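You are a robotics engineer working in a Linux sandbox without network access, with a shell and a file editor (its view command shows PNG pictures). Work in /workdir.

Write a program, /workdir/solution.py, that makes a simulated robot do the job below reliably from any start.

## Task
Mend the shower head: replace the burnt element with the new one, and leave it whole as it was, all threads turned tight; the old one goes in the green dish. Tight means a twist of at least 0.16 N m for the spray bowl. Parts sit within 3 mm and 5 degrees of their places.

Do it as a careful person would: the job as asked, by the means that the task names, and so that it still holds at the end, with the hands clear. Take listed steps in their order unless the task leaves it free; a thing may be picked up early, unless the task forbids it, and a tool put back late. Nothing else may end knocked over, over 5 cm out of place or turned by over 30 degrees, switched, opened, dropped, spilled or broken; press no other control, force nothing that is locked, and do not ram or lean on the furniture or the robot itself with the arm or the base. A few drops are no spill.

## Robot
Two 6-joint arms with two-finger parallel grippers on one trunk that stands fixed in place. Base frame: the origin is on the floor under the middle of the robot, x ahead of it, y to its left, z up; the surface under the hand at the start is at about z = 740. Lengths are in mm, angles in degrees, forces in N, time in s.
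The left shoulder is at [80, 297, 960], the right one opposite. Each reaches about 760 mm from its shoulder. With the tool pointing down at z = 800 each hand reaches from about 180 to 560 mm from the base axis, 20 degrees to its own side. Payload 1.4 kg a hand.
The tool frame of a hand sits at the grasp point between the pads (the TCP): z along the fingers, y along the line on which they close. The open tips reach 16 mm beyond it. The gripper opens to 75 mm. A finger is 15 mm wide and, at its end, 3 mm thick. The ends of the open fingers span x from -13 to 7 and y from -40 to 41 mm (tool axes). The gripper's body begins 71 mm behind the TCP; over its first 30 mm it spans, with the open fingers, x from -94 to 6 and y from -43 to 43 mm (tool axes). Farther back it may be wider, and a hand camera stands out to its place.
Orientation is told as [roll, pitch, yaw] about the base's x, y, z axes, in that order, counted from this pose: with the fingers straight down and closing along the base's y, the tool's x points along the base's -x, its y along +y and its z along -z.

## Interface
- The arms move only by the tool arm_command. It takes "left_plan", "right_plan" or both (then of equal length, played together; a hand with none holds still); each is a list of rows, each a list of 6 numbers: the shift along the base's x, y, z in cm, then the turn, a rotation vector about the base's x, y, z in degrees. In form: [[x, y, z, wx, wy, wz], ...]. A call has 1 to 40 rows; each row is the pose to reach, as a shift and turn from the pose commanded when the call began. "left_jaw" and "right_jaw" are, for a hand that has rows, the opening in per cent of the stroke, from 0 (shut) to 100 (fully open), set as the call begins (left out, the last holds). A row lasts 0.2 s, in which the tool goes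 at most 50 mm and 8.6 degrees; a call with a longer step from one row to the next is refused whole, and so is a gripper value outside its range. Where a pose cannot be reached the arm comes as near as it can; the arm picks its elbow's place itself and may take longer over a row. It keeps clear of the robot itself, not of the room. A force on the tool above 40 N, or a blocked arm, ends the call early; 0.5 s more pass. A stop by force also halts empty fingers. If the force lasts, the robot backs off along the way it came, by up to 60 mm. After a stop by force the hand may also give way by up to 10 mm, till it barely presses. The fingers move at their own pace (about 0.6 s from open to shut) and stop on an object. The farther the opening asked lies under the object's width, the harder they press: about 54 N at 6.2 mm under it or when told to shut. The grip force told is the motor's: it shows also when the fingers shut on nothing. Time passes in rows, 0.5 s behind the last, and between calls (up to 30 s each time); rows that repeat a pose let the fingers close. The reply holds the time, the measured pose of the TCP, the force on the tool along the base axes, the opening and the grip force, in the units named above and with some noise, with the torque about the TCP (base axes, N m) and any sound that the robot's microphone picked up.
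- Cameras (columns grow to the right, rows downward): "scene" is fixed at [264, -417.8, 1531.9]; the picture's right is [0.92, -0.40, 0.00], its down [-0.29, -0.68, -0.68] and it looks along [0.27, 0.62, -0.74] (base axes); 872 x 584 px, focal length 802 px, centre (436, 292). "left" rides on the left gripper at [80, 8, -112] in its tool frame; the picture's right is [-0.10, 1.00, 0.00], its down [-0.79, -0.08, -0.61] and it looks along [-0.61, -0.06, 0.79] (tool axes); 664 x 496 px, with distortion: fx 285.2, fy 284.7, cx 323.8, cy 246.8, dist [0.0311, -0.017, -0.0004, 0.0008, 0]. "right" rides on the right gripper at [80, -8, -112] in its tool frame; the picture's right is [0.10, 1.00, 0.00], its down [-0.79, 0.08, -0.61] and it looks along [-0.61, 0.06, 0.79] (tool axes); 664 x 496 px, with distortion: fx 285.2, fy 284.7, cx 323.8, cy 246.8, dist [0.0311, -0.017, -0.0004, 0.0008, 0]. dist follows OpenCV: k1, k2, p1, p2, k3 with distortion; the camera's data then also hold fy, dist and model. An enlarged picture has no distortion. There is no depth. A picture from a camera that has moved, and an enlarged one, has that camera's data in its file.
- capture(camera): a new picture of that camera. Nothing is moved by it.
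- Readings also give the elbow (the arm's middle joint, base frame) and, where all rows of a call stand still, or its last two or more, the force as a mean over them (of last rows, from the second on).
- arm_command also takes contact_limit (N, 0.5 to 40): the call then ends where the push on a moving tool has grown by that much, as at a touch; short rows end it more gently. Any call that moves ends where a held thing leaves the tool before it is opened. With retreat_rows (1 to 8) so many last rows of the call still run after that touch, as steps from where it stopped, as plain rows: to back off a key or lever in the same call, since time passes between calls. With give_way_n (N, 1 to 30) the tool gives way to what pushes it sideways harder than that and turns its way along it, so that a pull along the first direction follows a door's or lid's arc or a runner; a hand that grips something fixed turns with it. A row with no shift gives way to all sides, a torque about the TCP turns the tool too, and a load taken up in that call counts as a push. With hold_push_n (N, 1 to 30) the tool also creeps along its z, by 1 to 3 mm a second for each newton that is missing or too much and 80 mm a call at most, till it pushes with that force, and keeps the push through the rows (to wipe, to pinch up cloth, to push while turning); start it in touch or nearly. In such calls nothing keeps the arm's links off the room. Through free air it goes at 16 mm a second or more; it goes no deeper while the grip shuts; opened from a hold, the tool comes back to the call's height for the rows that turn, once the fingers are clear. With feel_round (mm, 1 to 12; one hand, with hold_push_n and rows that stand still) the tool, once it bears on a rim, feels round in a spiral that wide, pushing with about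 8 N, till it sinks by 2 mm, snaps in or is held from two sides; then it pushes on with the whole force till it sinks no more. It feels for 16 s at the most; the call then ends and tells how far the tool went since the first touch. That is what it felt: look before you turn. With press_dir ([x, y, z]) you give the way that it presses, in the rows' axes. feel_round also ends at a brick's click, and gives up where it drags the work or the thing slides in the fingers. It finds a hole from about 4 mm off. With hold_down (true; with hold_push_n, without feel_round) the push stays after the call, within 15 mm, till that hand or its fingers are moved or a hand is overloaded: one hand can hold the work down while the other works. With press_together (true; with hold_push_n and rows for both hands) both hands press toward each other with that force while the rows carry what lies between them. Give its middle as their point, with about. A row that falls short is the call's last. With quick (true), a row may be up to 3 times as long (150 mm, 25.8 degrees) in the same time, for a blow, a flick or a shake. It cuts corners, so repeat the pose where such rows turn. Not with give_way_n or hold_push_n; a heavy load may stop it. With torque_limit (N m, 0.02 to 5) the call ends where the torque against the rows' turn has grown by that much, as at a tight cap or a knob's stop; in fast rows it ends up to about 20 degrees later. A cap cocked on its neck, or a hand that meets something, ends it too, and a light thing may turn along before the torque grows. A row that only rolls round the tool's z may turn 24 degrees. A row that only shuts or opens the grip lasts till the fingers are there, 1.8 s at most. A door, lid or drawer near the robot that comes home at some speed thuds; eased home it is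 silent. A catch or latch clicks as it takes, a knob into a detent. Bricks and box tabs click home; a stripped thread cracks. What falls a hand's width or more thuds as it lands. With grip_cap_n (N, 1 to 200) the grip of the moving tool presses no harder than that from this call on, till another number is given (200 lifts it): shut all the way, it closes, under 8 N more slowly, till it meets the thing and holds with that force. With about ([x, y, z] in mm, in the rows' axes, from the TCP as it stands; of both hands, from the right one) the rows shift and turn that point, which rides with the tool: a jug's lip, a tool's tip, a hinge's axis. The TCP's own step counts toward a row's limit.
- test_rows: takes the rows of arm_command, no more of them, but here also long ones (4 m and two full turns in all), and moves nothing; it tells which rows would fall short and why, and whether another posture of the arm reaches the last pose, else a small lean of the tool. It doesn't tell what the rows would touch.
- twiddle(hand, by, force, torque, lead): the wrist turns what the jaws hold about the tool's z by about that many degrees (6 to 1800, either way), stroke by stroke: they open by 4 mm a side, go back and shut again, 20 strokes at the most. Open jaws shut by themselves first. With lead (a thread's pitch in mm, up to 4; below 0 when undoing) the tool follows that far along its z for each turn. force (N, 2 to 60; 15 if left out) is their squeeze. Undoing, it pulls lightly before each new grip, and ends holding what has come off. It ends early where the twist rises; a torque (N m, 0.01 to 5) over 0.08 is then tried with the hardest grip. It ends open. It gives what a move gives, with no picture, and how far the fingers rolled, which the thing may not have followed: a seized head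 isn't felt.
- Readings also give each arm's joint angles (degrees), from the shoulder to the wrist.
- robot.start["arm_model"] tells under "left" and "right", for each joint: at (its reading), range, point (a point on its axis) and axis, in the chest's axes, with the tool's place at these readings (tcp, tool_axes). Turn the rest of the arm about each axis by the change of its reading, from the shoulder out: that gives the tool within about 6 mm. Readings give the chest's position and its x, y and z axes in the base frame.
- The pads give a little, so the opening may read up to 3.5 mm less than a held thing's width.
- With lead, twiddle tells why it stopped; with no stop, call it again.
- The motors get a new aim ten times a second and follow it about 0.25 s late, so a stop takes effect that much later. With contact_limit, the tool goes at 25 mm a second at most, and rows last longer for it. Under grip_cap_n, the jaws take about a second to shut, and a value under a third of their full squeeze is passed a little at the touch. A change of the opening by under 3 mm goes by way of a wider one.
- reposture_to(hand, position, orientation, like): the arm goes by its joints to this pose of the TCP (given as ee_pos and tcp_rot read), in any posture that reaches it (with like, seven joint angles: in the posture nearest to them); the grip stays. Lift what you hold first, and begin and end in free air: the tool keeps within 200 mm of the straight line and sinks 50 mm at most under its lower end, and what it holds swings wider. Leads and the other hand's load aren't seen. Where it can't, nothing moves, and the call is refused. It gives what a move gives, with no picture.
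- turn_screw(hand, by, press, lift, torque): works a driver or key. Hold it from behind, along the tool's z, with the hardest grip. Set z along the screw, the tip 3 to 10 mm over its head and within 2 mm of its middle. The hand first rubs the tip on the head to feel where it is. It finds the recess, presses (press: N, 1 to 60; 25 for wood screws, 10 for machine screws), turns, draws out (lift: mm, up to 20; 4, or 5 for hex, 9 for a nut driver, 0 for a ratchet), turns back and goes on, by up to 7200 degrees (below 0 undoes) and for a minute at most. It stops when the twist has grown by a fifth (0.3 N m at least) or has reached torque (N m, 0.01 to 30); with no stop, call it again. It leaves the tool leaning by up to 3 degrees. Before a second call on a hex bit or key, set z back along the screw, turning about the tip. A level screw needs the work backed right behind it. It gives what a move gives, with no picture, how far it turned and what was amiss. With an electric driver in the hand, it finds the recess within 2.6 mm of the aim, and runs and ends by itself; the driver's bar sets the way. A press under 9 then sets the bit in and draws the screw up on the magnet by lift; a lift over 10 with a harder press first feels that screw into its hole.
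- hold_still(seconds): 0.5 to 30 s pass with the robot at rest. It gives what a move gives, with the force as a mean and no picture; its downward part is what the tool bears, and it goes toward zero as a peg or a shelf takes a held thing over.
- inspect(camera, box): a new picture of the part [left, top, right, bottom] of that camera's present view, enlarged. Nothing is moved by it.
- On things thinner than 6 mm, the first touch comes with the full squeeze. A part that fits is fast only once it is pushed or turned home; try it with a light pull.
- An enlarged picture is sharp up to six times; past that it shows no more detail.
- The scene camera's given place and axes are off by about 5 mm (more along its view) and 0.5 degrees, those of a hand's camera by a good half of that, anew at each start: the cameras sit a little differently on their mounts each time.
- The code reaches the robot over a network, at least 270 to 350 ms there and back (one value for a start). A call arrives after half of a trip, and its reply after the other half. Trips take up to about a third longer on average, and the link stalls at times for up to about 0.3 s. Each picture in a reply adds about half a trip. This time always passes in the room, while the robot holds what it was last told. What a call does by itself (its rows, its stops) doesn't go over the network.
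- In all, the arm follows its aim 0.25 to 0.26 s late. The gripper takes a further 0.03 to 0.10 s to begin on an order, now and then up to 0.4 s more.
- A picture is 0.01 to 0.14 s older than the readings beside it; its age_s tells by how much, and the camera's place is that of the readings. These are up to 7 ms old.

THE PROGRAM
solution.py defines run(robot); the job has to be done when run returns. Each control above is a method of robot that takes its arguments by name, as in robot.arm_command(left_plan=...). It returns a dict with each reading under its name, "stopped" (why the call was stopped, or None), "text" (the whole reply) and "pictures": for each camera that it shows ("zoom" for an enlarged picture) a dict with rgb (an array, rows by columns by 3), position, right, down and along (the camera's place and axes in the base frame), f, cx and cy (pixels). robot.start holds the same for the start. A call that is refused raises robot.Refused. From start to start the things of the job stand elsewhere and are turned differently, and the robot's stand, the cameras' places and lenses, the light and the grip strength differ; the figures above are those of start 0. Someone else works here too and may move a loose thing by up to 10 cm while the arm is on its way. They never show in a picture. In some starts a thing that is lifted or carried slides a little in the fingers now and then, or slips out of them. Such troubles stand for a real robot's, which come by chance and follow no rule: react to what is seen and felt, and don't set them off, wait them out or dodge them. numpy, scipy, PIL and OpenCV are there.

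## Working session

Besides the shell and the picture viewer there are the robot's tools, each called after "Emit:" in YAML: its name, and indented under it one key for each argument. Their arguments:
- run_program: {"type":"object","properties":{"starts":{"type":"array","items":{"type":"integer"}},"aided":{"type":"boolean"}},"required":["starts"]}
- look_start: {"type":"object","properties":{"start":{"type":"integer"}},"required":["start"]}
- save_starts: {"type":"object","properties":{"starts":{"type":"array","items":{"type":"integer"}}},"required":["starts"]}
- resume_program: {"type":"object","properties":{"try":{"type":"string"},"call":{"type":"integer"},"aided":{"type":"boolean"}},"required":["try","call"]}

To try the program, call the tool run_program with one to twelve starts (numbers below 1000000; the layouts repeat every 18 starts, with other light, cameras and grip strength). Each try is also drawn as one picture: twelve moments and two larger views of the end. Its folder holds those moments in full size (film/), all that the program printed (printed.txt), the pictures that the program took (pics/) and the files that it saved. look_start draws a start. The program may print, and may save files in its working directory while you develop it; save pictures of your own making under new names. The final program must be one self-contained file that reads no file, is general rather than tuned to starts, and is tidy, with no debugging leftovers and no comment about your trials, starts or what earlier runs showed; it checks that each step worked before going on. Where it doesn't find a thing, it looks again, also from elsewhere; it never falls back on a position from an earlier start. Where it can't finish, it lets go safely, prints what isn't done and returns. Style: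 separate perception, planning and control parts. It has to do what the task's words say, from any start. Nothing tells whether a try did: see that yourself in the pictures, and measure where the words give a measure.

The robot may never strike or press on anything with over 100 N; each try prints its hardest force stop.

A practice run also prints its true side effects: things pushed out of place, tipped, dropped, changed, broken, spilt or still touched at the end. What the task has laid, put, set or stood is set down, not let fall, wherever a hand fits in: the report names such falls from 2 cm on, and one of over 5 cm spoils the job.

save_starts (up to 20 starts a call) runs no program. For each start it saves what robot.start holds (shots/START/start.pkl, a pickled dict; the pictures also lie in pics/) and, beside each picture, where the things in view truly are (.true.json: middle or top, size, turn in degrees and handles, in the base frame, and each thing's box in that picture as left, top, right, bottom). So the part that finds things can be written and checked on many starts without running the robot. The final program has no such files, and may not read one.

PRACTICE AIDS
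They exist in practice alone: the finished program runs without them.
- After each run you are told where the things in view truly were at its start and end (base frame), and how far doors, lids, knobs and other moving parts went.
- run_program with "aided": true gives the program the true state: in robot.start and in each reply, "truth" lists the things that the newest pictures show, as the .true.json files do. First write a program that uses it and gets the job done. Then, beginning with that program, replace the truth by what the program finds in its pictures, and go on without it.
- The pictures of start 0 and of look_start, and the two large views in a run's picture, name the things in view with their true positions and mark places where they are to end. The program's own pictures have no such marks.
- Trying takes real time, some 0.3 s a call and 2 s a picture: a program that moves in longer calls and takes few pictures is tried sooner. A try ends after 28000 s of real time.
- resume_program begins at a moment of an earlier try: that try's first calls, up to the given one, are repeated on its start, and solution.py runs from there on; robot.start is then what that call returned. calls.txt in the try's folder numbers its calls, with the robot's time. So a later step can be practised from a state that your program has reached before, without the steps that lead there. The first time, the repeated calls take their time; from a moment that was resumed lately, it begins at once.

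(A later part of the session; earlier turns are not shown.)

```bash
cd /workdir; cat src/g_bench.py
```

```text
# ======================================================================================
# Handling: finding, taking and putting down parts
# ======================================================================================

Grasp = namedtuple("Grasp", "yaw lean hold", defaults=(None, None))
LOW_LEAN = 54.0                        # from which the hand's camera sees under what is held


class Part:
    """A part: its shape and colour, how it is held, and where it was last seen."""

    def __init__(self, name, shape, colour=None, hold=0.0, width=0.0, lean=30.0, force=40.0):
        self.name, self.shape, self.colour = name, shape, colour
        self.hold, self.width, self.lean, self.force = hold, width, lean, force
        self.place, self.missing = None, False

    @property
    def middle(self):
        return self.place.at(Z * self.shape.height / 2)

    @property
    def opening(self):
        return min(self.width + (16 if self.place.lying else 24), FULL_OPENING)

    def lose(self, last_place):
        self.place, self.missing = last_place, True

    def tool(self, grasp, lift=0.0):
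        """The tool pose of a grasp, whose yaw and lean count as if the part were first stood upright.

        For a lying part the yaw counts from the heading of its top.
        """
        point = self.place.at(Z * (grasp.hold or self.hold))
        pose = grasp_pose(point, grasp.yaw + self.place.lying * heading(self.place.axis), grasp.lean or self.lean)
        if self.place.tilt > 8:
            pose = pose.turned(swing(Z, self.place.axis), point)
            lift += 2 + 12 * abs(pose.R[2, 1])
        return pose.shifted(Z * lift)

    def grasps(self, side, any_way):
        """The grasps to choose from; unless `any_way`, those with which it can be held upright."""
        if not self.place.lying:
            return [Grasp(yaw, lean) for yaw in yaws_around(side, self.place.p) for lean in np.arange(self.lean, 61, 6)]
        if not any_way:
            return [Grasp(yaw, LOW_LEAN) for yaw in (0, -10, 10, -20, 20)]
        return [Grasp(yaw, lean + slant, hold) for yaw, lean in ((0, 90), (180, -90))
                for slant in (-15, 0, 15, 30, 45) for hold in (self.hold, self.shape.height / 2)]


class Bench:
    """Both hands and what they know of the work board."""

    def __init__(self, robot):
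        self.rig = Rig(robot)
        self.hands = self.left, self.right = Hand(self.rig, "left"), Hand(self.rig, "right")
        self.scene = SceneCamera(self.rig)
        self.housing = Part("housing", HOUSING)
        self.bowl = Part("spray bowl", BOWL, is_blue, hold=69.5, width=33, lean=32)
        self.chamber = Part("chamber", CHAMBER, is_dull, hold=46, width=53, force=30)
        self.burnt = Part("burnt element", ELEMENT, is_dull, hold=43.5, width=31, force=45)
        self.new = Part("new element", ELEMENT, is_red, hold=43.5, width=31, lean=LOW_LEAN, force=45)
        self.parts = [self.bowl, self.chamber, self.burnt, self.new]
        self.dish = None
        self.clutter = []

    # ---- what is where

    def unheld(self):
        return [part for part in self.parts if part.place and part not in (self.left.load, self.right.load)]

    def obstacles(self, *without):
        housing = self.housing.place
        if housing is None:
            return Obstacles([(*WORK_AREA.mean(0), BOARD_TOP + 115, 600)])
        posts = [(*housing.p[:2], BOARD_TOP + RIM, 53)] + [(*point[:2], BOARD_TOP + 12, 25) for point in self.clutter]
        posts += [(*housing.at([x, y, 0])[:2], BOARD_TOP + 33, radius) for x, y, radius in CRADLE]
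        if self.dish:
            posts += [(*self.dish.at([x, y, 0])[:2], BOARD_TOP + 22, 34) for x in (-28, 28) for y in (-28, 28)]
        for part in self.unheld():
            if part not in without:
                droop = part.shape.radius * np.hypot(*part.place.axis[:2])
                posts += [(*(part.place.at(Z * h) + Z * droop), part.shape.radius) for h in (0, part.shape.height)]
        return Obstacles(posts, housing)

    def from_housing(self, point):
        return np.linalg.norm(flat(point - self.housing.place.p))

    def at_housing(self, part):
        return self.from_housing(part.middle) < 45

    def board_spots(self, xs, ys):
        """Points of the board, given from the housing."""
        return [flat(self.housing.place.at([x, y, 0])) + Z * BOARD_TOP for x in xs for y in ys]

    def note_head(self, housing):
        """Notes the place of the closed shower head and of what is in it."""
        self.housing.place = housing
        self.chamber.place, self.burnt.place = housing.shifted(Z * FLOOR), housing.shifted(Z * ELEMENT_SEAT)

    def adopt(self, housing):
        """Notes where the left hand finds the head, and moves along what was seen from afar."""
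        offset = flat(housing.p - self.housing.place.p)
        self.scene.offset += offset
        self.dish, self.new.place = self.dish.shifted(offset), self.new.place.shifted(offset)
        self.clutter = [point + offset for point in self.clutter]
        self.note_head(housing)

    # ---- searching

    def rest(self, hand):
        outward = 1 if hand is self.left else -1
        goal = Pose([165, 500 * outward, 960], attitude(60 * outward, 5))
        hand.tilt = np.eye(3)
        if hand.load is None and np.linalg.norm(hand.pose.p - goal.p) > 30:
            hand.travel(goal, self.obstacles(), 30, opening=FULL_OPENING)

    def views(self):
        """Cameras to search with, from one place after another."""
        for hand in self.hands:
            self.rest(hand)
        yield self.scene
        for hand, y in ((self.left, 340), (self.left, 130), (self.right, -90), (self.right, 60)):
            if hand.load is None:
                target = np.array([500.0, y, BOARD_TOP])
                yaw = bearing(hand.side, target)
                hand.travel(Pose(target + turn(Z * yaw) @ [-110, 0, 170], attitude(yaw, 5)), self.obstacles(), 30)
                yield hand
                self.rest(hand)
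        yield self.scene

    def find_shower_head(self):
        for camera in self.views():
            wide = camera.look()
            for knob in patches(wide, is_blue, BOARD_TOP + 102, 120)[:3]:
                guess = Pose([*knob[:2], BOARD_TOP + BOWL_SEAT])
                view = camera.look(guess.at(Z * 20), 125)
                fit = locate(view, BOWL, guess, 45)
                handle = find_handle(view, fit.pose) if fit.share > 0.4 else None
                if handle is not None:
                    self.bowl.place = Pose(at_height(view, fit.pose, BOWL, guess.p[2] + BOWL.height / 2).p)
                    self.note_head(Pose(self.bowl.place.p - Z * BOWL_SEAT, turn(Z * handle)))
                    low, high = BOARD_SPAN + [[30, 30], [-30, -30]]
                    wood = ((point, self.housing.place.local(point)[:2])
                            for point in patches(wide, is_wood, BOARD_TOP + 8, 400))
                    self.clutter = [point for point, at in wood
                                    if np.all((at > low) & (at < high)) and np.linalg.norm(at) > 125]
                    return
        raise Trouble("the shower head isn't to be seen")

    def see_dish(self, camera):
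        """Looks for the dish: near its last place if it has one, then anywhere."""
        view = camera.look()
        for near in ([self.dish.p] if self.dish else []) + patches(view, is_green, BOARD_TOP + 16, 1500)[:2]:
            fit = find_dish(view, near, 130)
            if fit.share > 0.45:
                self.dish = fit.pose
                return True
        return False

    def hunt(self, part):
        """Searches the whole board for a part, standing or lying."""
        spots = self.board_spots(range(-180, 181, 60), range(-360, 361, 60))
        for camera in self.views():
            for spot in likely_spots(camera.look(), part.shape, part.colour, spots)[:4]:
                view = camera.look(spot + Z * part.shape.height / 2, part.shape.height + 25)
                fit = fit_resting(view, part.shape, part.colour, spot)
                if fit.share < 0.55:
                    continue
                height = BOARD_TOP + (part.shape.radius if fit.pose.lying else part.shape.height / 2)
                part.place = at_height(view, fit.pose, part.shape, height + BOWL_SEAT)
                if not self.at_housing(part):
                    part.place = at_height(view, fit.pose, part.shape, height)
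                part.missing = False
                return
        raise Trouble(f"the {part.name} isn't to be seen")

    def find(self, part):
        if part.missing or part.place is None:
            self.hunt(part)
        return part

    # ---- looking closely

    def close_look(self, hand, part, guess, reach, sway):
        """Fits a part's shape in an enlarged picture of the place where it should be."""
        view = hand.look(guess.at(Z * part.shape.height * 0.55), 1.3 * max(part.shape.radius, 26) + reach)
        fit = locate(view, part.shape, hand.held if hand.load is part else guess, reach, sway=sway)
        return fit_nozzles(view, fit.pose) if part is self.bowl else fit

    def sight(self, hand, part, reach=8.0):
        """Looks at a part near its last place and notes where it is."""
        fit = self.close_look(hand, part, part.place, reach, (20.0, 5.0, 0.01))
        if fit.share < 0.45:
            part.missing = True
            raise Lost(f"the {part.name} isn't where it was")
        part.place = hand.level(fit.pose)[0] if fit.pose.tilt < 8 else fit.pose

    def check_grip(self, hand):
        """Looks at the held part and notes how it sits in the fingers."""
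        for reach in (8.0, 20.0):
            fit = self.close_look(hand, hand.load, hand.held, reach, (10.0, 10.0, 0.01))
            if fit.share > 0.4:
                hand.grip = hand.pose.inverse() @ fit.pose
                return
        raise Trouble(f"the {hand.load.name} can't be made out in the fingers")

    # ---- taking

    def best_grasp(self, hand, part, limit=None, any_way=False):
        """The easiest grasp and its merit; `limit` caps the merit of a tool pose."""
        inside = [other for other in self.unheld() if np.linalg.norm(flat(other.middle - part.middle)) < 25]
        body, obstacles = Body(part.opening), self.obstacles(part, *inside)
        plans = []
        for grasp in part.grasps(hand.side, any_way):
            tool = part.tool(grasp)
            merit = min(ease(hand.side, [tool, tool.shifted(Z * 50)], body, obstacles), limit(tool) if limit else 99)
            awkward = (abs(tool_yaw(hand.side, tool) - bearing(hand.side, tool.p)) / 200 + 10 * abs(tool.R[2, 1])
                       + angle_between(tool.axis, -Z) / 40)
            plans.append((merit - awkward, grasp, merit))
        return max(plans, key=lambda plan: plan[0])[1:]

    def home_in(self, hand, part, grasp, lift=0.0, within=1.5, opening=None):
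        """Brings the open fingers to a part, or over it, by sight."""
        for attempt in range(5):
            goal = part.tool(grasp, lift)
            if attempt and np.linalg.norm(goal.p - hand.pose.p) < within + 0.2 * attempt:
                return
            hand.hop(goal, opening=opening)
            if hand.reading("wrist_force")[2] > 12:
                hand.shift(Z * 20)
            self.sight(hand, part)

    def reach_for(self, hand, part, grasp):
        """Comes from afar to just over a part."""
        hand.travel(part.tool(grasp, 45), self.obstacles(), opening=FULL_OPENING)
        self.sight(hand, part, 35)
        self.home_in(hand, part, grasp, 22, 3.0, part.opening)

    def come_to(self, hand, part, limit=None, any_way=False):
        """Brings the open fingers round a part; one that lies badly for this is first moved aside."""
        grasp, merit = self.best_grasp(hand, self.find(part), limit, any_way)
        if merit < 0 and not self.at_housing(part):
            merits = {other: self.best_grasp(other, part, any_way=True)[1] for other in self.hands}
            mover = hand if merits[hand] > 0 else max(merits, key=merits.get)
            if merits[mover] > merit + 2:
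                self.move_aside(mover, part, hand)
                grasp, _ = self.best_grasp(hand, part, limit, any_way)
        self.reach_for(hand, part, grasp)
        self.home_in(hand, part, grasp)

    def take(self, hand, part):
        hand.close(part.force)
        if abs(hand.width - part.width) > 5:
            self.let_go(hand, part)
            part.lose(part.place)
            raise Lost(f"the fingers missed the {part.name}")
        hand.load, hand.grip = part, hand.pose.inverse() @ part.place

    def stand_up(self, hand):
        """Lifts a part that was taken lying and turns it upright."""
        if hand.held.lying:
            obstacles = self.obstacles()
            goal = hand.holding(hand.standing_on(hand.held.p + Z * 25, bearing(hand.side, hand.held.p)))
            hand.travel(goal.shifted(Z * max(obstacles.lift(hand.body.pegs(goal), 25), 0)), obstacles, 20, STEADY)

    def fetch(self, hand, part, limit=None):
        """Takes a part, wherever it is, and holds it upright."""
        if hand.load is not part:
            self.come_to(hand, part, limit)
            self.take(hand, part)
        self.stand_up(hand)

    # ---- putting down

    def let_go(self, hand, part, lift=30.0):
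        hand.open(part.opening)
        hand.shift(Z * lift, STEADY)

    def parking_place(self, hand, taker):
        """Where to stand the hand's load, out of the way of the work and in reach of `taker`."""
        part, obstacles = hand.load, self.obstacles()

        def merit(spot):
            tools = {side: grasp_pose(spot + Z * part.hold, bearing(side, spot), part.lean)
                     for side in (hand.side, taker.side)}
            away = self.from_housing(spot)
            return (min(obstacles.clearance(load_pegs(part.shape, Pose(spot))) - 55, 0)
                    + min(away - part.shape.radius - 192, 0) - away / 20
                    + min(35, *(joint_margin(side, tool) for side, tool in tools.items()))
                    + min(obstacles.clearance(hand.body.pegs(tools[hand.side])), 30))
        spot = max(self.board_spots(range(-40, 161, 20), range(-280, 281, 20)), key=merit)
        return hand.standing_on(spot, bearing(hand.side, spot))

    def laying_place(self, hand, taker):
        """Where to lay the hand's load so that `taker` can take it and stand it up."""
        part, obstacles = hand.load, self.obstacles()
        body, trial = Body(part.width + 16), copy.copy(part)

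        def merit(place):
            trial.place = place
            taking = ease(taker.side, [trial.tool(Grasp(0, LOW_LEAN), lift) for lift in (0, 50)], body, obstacles)
            laying = ease(hand.side, [hand.holding(place).shifted(Z * lift) for lift in (0, 40)], body, obstacles)
            return min(taking, laying) - np.linalg.norm(place.p - hand.held.p) / 120
        spots = [spot for spot in self.board_spots(range(-70, 141, 30), range(-300, 301, 30))
                 if obstacles.clearance(np.array([[*spot, part.shape.height / 2]])) > 20]
        return max((hand.lying_on(spot, yaw) for spot in spots for yaw in yaws_around(hand.side, spot)[::3]), key=merit)

    def put_down(self, hand, place):
        """Sets the held part down at a pose and lets go."""
        part = hand.load
        hand.travel(hand.holding(place).shifted(Z * 16), self.obstacles(), 14, STEADY)
        self.check_grip(hand)
        hand.follow([hand.holding(place).shifted(Z * 10)], pace=GENTLE)
        hand.press(2, 3.0)
        part.place = hand.held
        self.let_go(hand, part)
        self.sight(hand, part, 12)

    def put_aside(self, hand, taker):
        self.put_down(hand, (self.laying_place if hand.held.lying else self.parking_place)(hand, taker))
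        if hand is not taker:
            self.rest(hand)

    def move_aside(self, mover, part, taker):
        """Takes a part in whatever way is easiest and puts it where `taker` gets at it."""
        if mover is not taker:
            self.rest(taker)
        grasp, _ = self.best_grasp(mover, part, any_way=True)
        self.reach_for(mover, part, grasp)
        self.home_in(mover, part, grasp)
        self.take(mover, part)
        self.put_aside(mover, taker)
```

```bash
cd /workdir; cat src/h_job.py
```

```text
# ======================================================================================
# The job
# ======================================================================================

STROKE = 120.0                                       # what the hand turns the bowl by at a time
FULL_THREAD = 360 * THREAD_LENGTH / THREAD_PITCH
SNUG = 0.5                                           # N m as read, the joints' friction included
TRIES = 5


class Job(Bench):
    """The steps of the repair. Each can be begun again from wherever it went wrong."""

    def __init__(self, robot):
        super().__init__(robot)
        self.watched = None              # the housing as the right camera sees it
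        self.undone = 0.0                # how far the bowl is turned from tight
        self.bowl_spin = self.chamber_spin = None

    def prepare(self):
        self.find_shower_head()
        if not any(self.see_dish(camera) for camera in self.views()):
            raise Trouble("the green dish isn't to be seen")
        self.hunt(self.new)
        for hand in self.hands:
            self.rest(hand)
            hand.calibrate()

    # ---- the right camera's view of the thread

    def watch(self):
        """Brings the right camera to where it sees the side of the housing, and finds it there."""
        hand, place = self.right, self.housing.place
        yaw = bearing(hand.side, place.p) + 20
        hand.travel(Pose(place.p + turn(Z * yaw) @ [-220, 0, 246], attitude(yaw, 36)), self.obstacles(), opening=0)
        top, height = (BOWL, self.thread_height()) if self.at_housing(self.bowl) else (CHAMBER, FLOOR)
        for reach in (45, 5):
            fit = locate(hand.look(place.at(Z * 45), 75 + reach), HOUSING_SIDE.topped(top, height), place, reach)
            place, = hand.level(fit.pose)
        if fit.share < 0.35:
            raise Trouble("the right camera can't make out the housing")
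        self.watched = place

    def thread_height(self):
        return BOWL_SEAT + THREAD_PITCH * min(self.undone, FULL_THREAD) / 360

    def see_joint(self, height, reach=8.0):
        """The bowl's pose in the housing, where it is expected at a height, by the right camera."""
        view = self.right.look(self.watched.at(Z * (height + 60) / 2), (height + 60) / 2 + 25 + reach)
        outline = locate(view, BOWL, Pose(self.watched.p + Z * height), reach)
        bowl = max(outline, fit_nozzles(view, outline.pose), key=lambda fit: fit.share + 0.4 * (fit is not outline))
        if bowl.share < 0.3:
            raise Trouble("the right camera can't make out the spray bowl")
        housing = locate(view, HOUSING_SIDE, self.watched, reach, [(BOWL, bowl.pose)], sway=(1.5, 0.3, 0.01))
        return housing.pose.inverse() @ bowl.pose

    def bowl_height(self, expected, reach=8.0):
        """How high the bowl sits on the housing. Both share an axis, which settles their distance."""
        seen = self.see_joint(expected, reach).p
        sight = self.watched.local((self.right.pose @ self.right.eye).p)
        return seen[2] - sight[2] * (seen[:2] @ sight[:2]) / (sight[:2] @ sight[:2])

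    # ---- turning the bowl

    def stroke_yaws(self):
        """The yaws, from first to last in the undoing sense, over which the hand turns the bowl."""
        yaws = yaws_around("left", self.housing.place.p)
        knob = self.housing.place.at(Z * (BOWL_SEAT + self.bowl.hold + 10))
        margins = np.array([joint_margin("left", grasp_pose(knob, yaw, self.bowl.lean)) for yaw in yaws])
        count = int(STROKE / 5) + 1
        first = int(np.argmax([margins[k:k + count].min() for k in range(len(yaws) - count + 1)]))
        return np.linspace(yaws[first], yaws[first] + STROKE, 5)

    def swing_to(self, yaw):
        """Lets go of the knob and swings the hand round it, lifted clear."""
        hand, lift = self.left, 10
        if hand.load:
            self.bowl.place, lift = hand.held, 26
            hand.open(self.bowl.opening)
        lifted = hand.pose.shifted(Z * lift)
        arc = [lifted.turned(turn(Z * a), lifted.at(PAD)) for a in np.linspace(0, yaw - hand.yaw, 20)]
        hand.hop(self.bowl.tool(Grasp(yaw), 18), [lifted], arc, pace=(8.0, BRISK[1]))
        self.sight(hand, self.bowl, 10)

    def rehearse(self, yaws):
        """Swings the open hand round the knob; returns the commands that keep it truly centred."""
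        hand, way = self.left, []
        self.home_in(hand, self.bowl, Grasp(yaws[0]), 14, 3.0)
        aim = hand.pose
        for k, yaw in enumerate(yaws):
            if k:
                arc = [aim.turned(turn(Z * a), aim.at(PAD)) for a in np.linspace(0, yaw - yaws[k - 1], 7)]
                hand.follow(arc, origin=aim)
                aim = arc[-1]
                self.sight(hand, self.bowl, 10)
            wanted = self.bowl.tool(Grasp(yaw), 14)
            way.append(Pose(aim.p + wanted.p - hand.pose.p, wanted.R @ hand.pose.R.T @ aim.R))
        return way

    def grip_knob(self, yaw):
        self.swing_to(yaw)
        self.home_in(self.left, self.bowl, Grasp(yaw), within=2.0)
        self.take(self.left, self.bowl)

    def strokes(self, sense):
        """Turns the bowl stroke by stroke (sense 1 undoes); tells after each whether it met resistance."""
        hand, yaws = self.left, self.stroke_yaws()[::sense]
        if hand.load or abs(hand.yaw - yaws[0]) > 10:
            self.swing_to(yaws[0])
        way = self.rehearse(yaws)
        for _ in range(int(2 * FULL_THREAD / STROKE)):
            self.grip_knob(yaws[0])
            before, limit = hand.yaw, 0.25 if sense < 0 else 0.45 if self.undone > STROKE / 2 else 2.0
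            stop = hand.turn_along(way, sense * THREAD_PITCH * STROKE / 360, torque_limit=limit)
            self.undone += hand.yaw - before
            yield stop is not None

    def comes_off(self):
        """Lifts the held bowl a little; if the housing comes along, sets it down again."""
        self.left.shift(Z * 20)
        if self.bowl_height(BOWL_SEAT + THREAD_LENGTH + 10, 14) > BOWL_SEAT + THREAD_LENGTH + 4:
            self.undone = FULL_THREAD
            return True
        self.left.shift(-Z * 20)
        return False

    def unscrew(self):
        hand, bowl = self.left, self.bowl
        self.watch()
        if self.undone >= FULL_THREAD:
            self.fetch(hand, bowl)
            if self.comes_off():
                return
        else:
            self.reach_for(hand, bowl, Grasp(self.stroke_yaws()[0]))
        if self.bowl_spin is None:
            self.bowl_spin = bowl.place.yaw + FULL_THREAD
            self.adopt(Pose(bowl.place.p - Z * BOWL_SEAT, self.housing.place.R))
        for resisted in self.strokes(1):
            if self.undone > FULL_THREAD - resisted * STROKE and self.comes_off():
                return
        raise Trouble("the spray bowl doesn't come off")

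    # ---- taking apart

    def park(self, part, lift):
        """Stands a part aside, lifted clear of what is in the housing, unless it already is aside."""
        hand = self.left
        if hand.load is part or self.from_housing(self.find(part).middle) < part.shape.radius + 130:
            self.fetch(hand, part)
            if self.from_housing(hand.held.p) < 45:
                hand.shift(Z * lift)
            self.put_aside(hand, hand)

    def remove_bowl(self):
        if self.left.load is None and self.at_housing(self.find(self.bowl)):
            self.unscrew()
        self.park(self.bowl, 42)
        self.rest(self.right)

    def remove_chamber(self):
        if self.chamber_spin is None:
            self.chamber_spin = self.chamber.place.yaw
        self.park(self.chamber, 66)

    def see_in_housing(self, hand, part, reach=5.0):
        """Looks at a part and at the housing under it; returns the part's pose in the housing."""
        if hand.load is part:
            self.check_grip(hand)
            part.place = hand.held
        else:
            self.sight(hand, part)
        if part is self.bowl:
            seen = self.see_joint(self.housing.place.local(part.place.p)[2], reach + 5)
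            axes = self.housing.place.R
            self.housing.place = Pose(part.place.p - axes @ seen.p, axes)
            return seen
        view = hand.look(self.housing.place.at(Z * SOCKET_TOP), 50 + reach)
        others = [(part.shape, part.place)]
        if part is self.chamber:
            others.append((ELEMENT, self.housing.place.shifted(Z * ELEMENT_SEAT)))
        fit = locate(view, HOUSING, self.housing.place, reach, others)
        if fit.share < 0.4:
            raise Trouble("the housing can't be made out")
        self.housing.place, part.place = hand.level(fit.pose, part.place)
        return self.housing.place.inverse() @ part.place

    def brace_yaw(self, hand):
        return bearing(hand.side, self.housing.place.p) + (12 if hand is self.right else -12)

    def brace(self, hand):
        """Holds the housing down with the shut fingers laid on its rim."""
        yaw, housing = self.brace_yaw(hand), copy.copy(self.housing)
        axes = attitude(yaw, 50, 90 if hand is self.right else -90)

        def over_rim(lift):
            tip = housing.place.at(Z * (RIM + lift)) - 38 * turn(Z * yaw) @ X
            return Pose(tip - axes @ Z * FINGERTIP, axes)
        hand.travel(over_rim(60), self.obstacles(), opening=0)
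        for lift, reach in ((22, 35), (6, 8)):
            self.sight(hand, housing, reach)
            hand.hop(over_rim(lift), pace=STEADY)
        hand.press(10, 3.0, hold_down=True)

    def pulling_hands(self):
        """The hand that pulls the burnt element, the one that braces, and what keeps them apart."""
        plans = []
        for hand, helper, sense in ((self.left, self.right, -1), (self.right, self.left, 1)):
            def apart(tool, hand=hand, helper=helper, sense=sense):
                return sense * (tool_yaw(hand.side, tool) - self.brace_yaw(helper)) - 74
            merit = min(self.best_grasp(hand, self.burnt, apart)[1], self.dish_margin(hand)[0] / 4 - 2)
            plans.append((merit, hand, helper, apart))
        return max(plans, key=lambda plan: plan[0])[1:]

    def pull_burnt(self):
        hand, helper, apart = self.pulling_hands()
        self.rest(hand)
        self.brace(helper)
        self.fetch(hand, self.burnt, apart)
        under = Pose(hand.held.p - Z * ELEMENT_SEAT, self.housing.place.R)
        self.rig.listen()
        hand.shift(Z * 28)
        if "pop" not in self.rig.listen():
            self.housing.place = under
            if self.see_in_housing(hand, self.burnt, 20).p[2] < SOCKET_TOP + 2:
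                hand.shift(-Z * 28)
                raise Trouble("the burnt element doesn't come out")
        hand.shift(Z * 20)
        helper.shift(Z * 45, STEADY)
        self.rest(helper)

    def dish_margin(self, hand):
        """How easily a hand reaches into the dish, and with which lean."""
        point = self.dish.p + Z * 45
        return max((min(joint_margin(hand.side, grasp_pose(point, bearing(hand.side, point), lean)), 30), -lean)
                   for lean in (30, 40, 50, 60))

    def over_dish(self, hand, height):
        """The tool pose that has the load's lowest point at a height over the dish's middle."""
        tool = Pose(R=attitude(bearing(hand.side, self.dish.p), -self.dish_margin(hand)[1]))
        pegs = load_pegs(ELEMENT, tool @ hand.grip)
        return tool.shifted(self.dish.p + Z * height - [*pegs[:, :2].mean(0), pegs[:, 2].min()])

    def lay_in_dish(self, hand):
        for _ in range(4):
            aimed = self.dish
            if self.dish_margin(hand)[0] < 0:
                self.put_aside(hand, self.left if hand is self.right else self.right)
                raise Trouble("the dish is out of this hand's reach")
            hand.travel(self.over_dish(hand, 38), self.obstacles(), 16, STEADY)
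            if not self.see_dish(hand):
                hand.shift(Z * 50 - 70 * unit(flat(hand.pose.axis)), STEADY)
                if not (self.see_dish(hand) or self.see_dish(self.scene)):
                    raise Trouble("the green dish isn't to be seen")
            elif np.linalg.norm(self.dish.p - aimed.p) < 20:
                break
        hand.follow([self.over_dish(hand, 20)], pace=GENTLE)
        hand.press(2, 3.6)
        self.burnt.place = hand.held
        self.let_go(hand, self.burnt, 50)
        view = hand.look(self.dish.p + Z * 20, 70)
        fit = fit_resting(view, ELEMENT, is_dull, flat(self.burnt.middle) + Z * self.dish.p[2])
        self.burnt.place, self.burnt.missing = fit.pose, fit.share < 0.4
        self.rest(hand)

    def in_dish(self, part):
        return np.abs(self.dish.local(part.middle)[:2]).max() < 55

    def discard_burnt(self):
        burnt = self.burnt
        if burnt in self.unheld():
            if self.in_dish(self.find(burnt)):
                return
            if self.at_housing(burnt) and burnt.place.tilt < 8:
                self.pull_burnt()
            else:
                hand = max(self.hands, key=self.dish_margin)
                self.come_to(hand, burnt, any_way=True)
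                self.take(hand, burnt)
        self.lay_in_dish(self.left if self.left.load else self.right)
        if not self.in_dish(self.find(burnt)):
            raise Trouble("the burnt element isn't in the dish")

    # ---- putting together

    def carry_over(self, hand, height, yaw):
        """Carries the held part, upright, to a height over the housing."""
        place = hand.standing_on(self.housing.place.at(Z * height), yaw)
        hand.travel(hand.holding(place), self.obstacles(), 14, STEADY)

    def line_up(self, hand, height, within, spin=None, reach=5.0):
        """Brings the held part over the housing's middle by sight, upright and with a given spin."""
        for attempt in range(8):
            seen = self.see_in_housing(hand, hand.load, 5.0 if attempt else reach)
            twist = 0.0 if spin is None else wrap(spin - seen.yaw)
            slack = 1 + 0.15 * attempt
            foot = self.housing.place.at(Z * height)
            if abs(twist) > 2.5 * slack or seen.tilt > 2.0 * slack:
                hand.hop(hand.holding(hand.standing_on(foot, hand.yaw + twist)))
            elif np.hypot(*seen.p[:2]) > within * slack or abs(seen.p[2] - height) > 2.5 * slack:
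                hand.hop(hand.pose.shifted(foot - hand.held.p))
            else:
                return

    def plugging(self, hand, grip):
        """The merit and the spin of the easier way to plug in the element, held with a grip."""
        obstacles, body = self.obstacles(self.new), Body(self.new.opening)
        return max((ease(hand.side, [self.housing.place @ Pose(Z * h, turn(Z * spin)) @ grip.inverse()
                                     for h in (ELEMENT_SEAT, 65)], body, obstacles), spin) for spin in (0, 180))

    def see_pins(self, hand):
        """Notes how the new element's pins are turned; tells whether they could be seen."""
        new = self.new
        pins = fit_pins(hand.look(new.place.at(Z * PIN_LENGTH), 25), hand.held if hand.load else new.place)
        if pins.share > 0.4:
            new.place, hand.grip = pins.pose, hand.pose.inverse() @ pins.pose
        return pins.share > 0.4

    def take_new(self, hand):
        """Takes the new element so that the wrist can turn its pins to the socket's holes."""
        new = self.new
        self.come_to(hand, new)

        def pluggable(tool):
            return self.plugging(hand, tool.inverse() @ new.place)[0]
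        if self.see_pins(hand) and pluggable(hand.pose) < 7:
            grasp, merit = self.best_grasp(hand, new, pluggable)
            if merit > pluggable(hand.pose) + 1:
                hand.shift(Z * 22)
                self.home_in(hand, new, grasp, 22, 3.0)
                self.home_in(hand, new, grasp)
        self.take(hand, new)

    def insert_new(self):
        hand, new = self.left, self.new
        if hand.load is None:
            self.take_new(hand)
        self.stand_up(hand)
        spin = self.plugging(hand, hand.grip)[1]
        self.carry_over(hand, 64, hand.yaw + wrap(self.housing.place.yaw + spin - hand.held.yaw))
        self.line_up(hand, 60, 4.0, reach=30)
        if not self.see_pins(hand):
            raise Trouble("the new element's pins can't be made out")
        view = hand.look(self.housing.place.at(Z * SOCKET_TOP), 28)
        self.housing.place = fit_holes(view, self.housing.place).pose
        self.line_up(hand, SOCKET_TOP + 4, 0.9, self.plugging(hand, hand.grip)[1])
        self.rig.listen()
        hand.press(4, 2.0)
        if "snap" not in self.rig.sounds:
            hand.press(7, 2.0)
        if "snap" not in self.rig.listen() or self.see_in_housing(hand, new).p[2] > ELEMENT_SEAT + 2:
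            hand.shift(Z * 28)
            raise Trouble("the new element didn't click in")
        self.let_go(hand, new)
        if "pop" in self.rig.listen() or not self.seated(hand, new, ELEMENT_SEAT):
            raise Trouble("the new element didn't stay in its socket")

    def seated(self, hand, part, height):
        seen = self.see_in_housing(hand, part, 8)
        return np.linalg.norm(seen.p - Z * height) < 3 and seen.tilt < 4

    def refit_chamber(self):
        hand, chamber = self.left, self.chamber
        self.fetch(hand, chamber)
        ahead = bearing(hand.side, self.housing.place.p)
        yaw = hand.yaw + wrap(self.chamber_spin - hand.held.yaw)
        self.carry_over(hand, 94, yaw if abs(yaw - ahead) < 60 else ahead)
        self.line_up(hand, 92, 3.0, reach=25)
        self.line_up(hand, SOCKET_TOP + 4, 0.9)
        hand.press(3, 2.0)
        if self.see_in_housing(hand, chamber).p[2] > FLOOR + 2.5:
            hand.shift(Z * 60)
            raise Trouble("the chamber doesn't go down over the socket")
        self.let_go(hand, chamber)
        if not self.seated(hand, chamber, FLOOR):
            raise Trouble("the chamber doesn't sit right")

    def seat_bowl(self):
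        """Sets the bowl on the thread, turned as it was when it came off, and gives it a first turn."""
        hand, bowl = self.left, self.bowl
        middle = self.stroke_yaws()[2]
        self.watch()
        wanted = middle - wrap(self.bowl_spin - bowl.place.yaw)
        self.fetch(hand, bowl, lambda tool: 12 - min(abs(wrap(tool_yaw(hand.side, tool) - wanted)), 30) / 8)
        yaw = middle + wrap(hand.yaw + self.bowl_spin - hand.held.yaw - middle, NOZZLE_PERIOD)
        self.carry_over(hand, 98, yaw)
        self.line_up(hand, 98, 8.0, reach=20)
        hand.hop(hand.holding(hand.standing_on(self.housing.place.at(Z * 58), yaw)))
        self.line_up(hand, 51, 1.0)
        hand.press(3, 2.0)
        if self.see_in_housing(hand, bowl).p[2] > self.thread_height() + 2.5:
            raise Trouble("the spray bowl doesn't go down onto the thread")
        before, axis = hand.yaw, hand.held.p
        arc = (hand.pose.turned(turn(-Z * angle), axis) for angle in np.arange(0, STROKE + 1, 5))
        hand.follow(list(itertools.takewhile(lambda pose: joint_margin(hand.side, pose) > 15, arc)))
        self.undone += hand.yaw - before

    def snug(self):
        """Twists the bowl on in small steps till it is well tight."""
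        hand, yaws = self.left, self.stroke_yaws()
        if hand.yaw < yaws[1]:
            self.grip_knob(yaws[2])
        for _ in range(9):
            before = hand.yaw
            hand.follow([hand.pose.turned(turn(-Z * 2.5), hand.pose.at(PAD))], pace=GENTLE)
            self.undone += hand.yaw - before
            if hand.reading("torque")[2] > SNUG:
                return True
        return False

    def refit_bowl(self):
        hand, bowl = self.left, self.bowl
        if hand.load is None and self.at_housing(self.find(bowl)) and self.undone < FULL_THREAD - STROKE:
            self.watch()
            self.reach_for(hand, bowl, Grasp(self.stroke_yaws()[-1]))
        else:
            if hand.load or self.at_housing(bowl):
                self.undone = FULL_THREAD
                self.remove_bowl()
            self.seat_bowl()
        for resisted in self.strokes(-1):
            if resisted or self.undone < FULL_THREAD / 2:
                height = self.bowl_height(self.thread_height())
                if height > max(self.thread_height() + 3, BOWL_SEAT + THREAD_LENGTH - 1.5):
                    self.undone = FULL_THREAD
                    raise Trouble("the thread hasn't taken")
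                if resisted and height < BOWL_SEAT + 1.5 and self.snug():
                    break
        else:
            raise Trouble("the spray bowl doesn't get tight")
        bowl.place = hand.held
        self.let_go(hand, bowl, 45)

    # ---- running the steps

    def free_hands(self):
        """After a mishap: lets go of what rests in the housing and lifts the empty hands."""
        for hand in self.hands:
            part = hand.load
            if part and self.from_housing(hand.held.p) < 20 and self.housing.place.local(hand.held.p)[2] < RIM + 3:
                part.place = hand.held
                self.let_go(hand, part)
            elif part is None and hand.pose.p[2] < BOARD_TOP + 140:
                hand.shift(Z * 45, STEADY)
        for hand in self.hands[::-1]:
            self.rest(hand)

    def attempt(self, step):
        for number in range(TRIES):
            try:
                if number:
                    self.free_hands()
                step()
                return True
            except Trouble as trouble:
                print(f"Trouble: {trouble}")
        return False

    def withdraw(self):
        """Puts down whatever is still held and takes both hands away."""
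        for hand in self.hands:
            if hand.load:
                self.put_aside(hand, hand)
            self.rest(hand)

    def work(self):
        steps = [(self.prepare, "finding the parts"),
                 (self.remove_bowl, "taking off the spray bowl"),
                 (self.remove_chamber, "taking out the chamber"),
                 (self.discard_burnt, "putting the burnt element in the dish"),
                 (self.insert_new, "plugging in the new element"),
                 (self.refit_chamber, "putting back the chamber"),
                 (self.refit_bowl, "screwing the spray bowl on tight")]
        left_over = [words for _, words in itertools.dropwhile(lambda step: self.attempt(step[0]), steps)]
        if left_over:
            self.attempt(self.free_hands)
        if not self.attempt(self.withdraw):
            left_over.append("taking the hands away")
        print(f"Not done: {', '.join(left_over)}." if left_over else "The shower head is mended.")


def run(robot):
    Job(robot).work()
```

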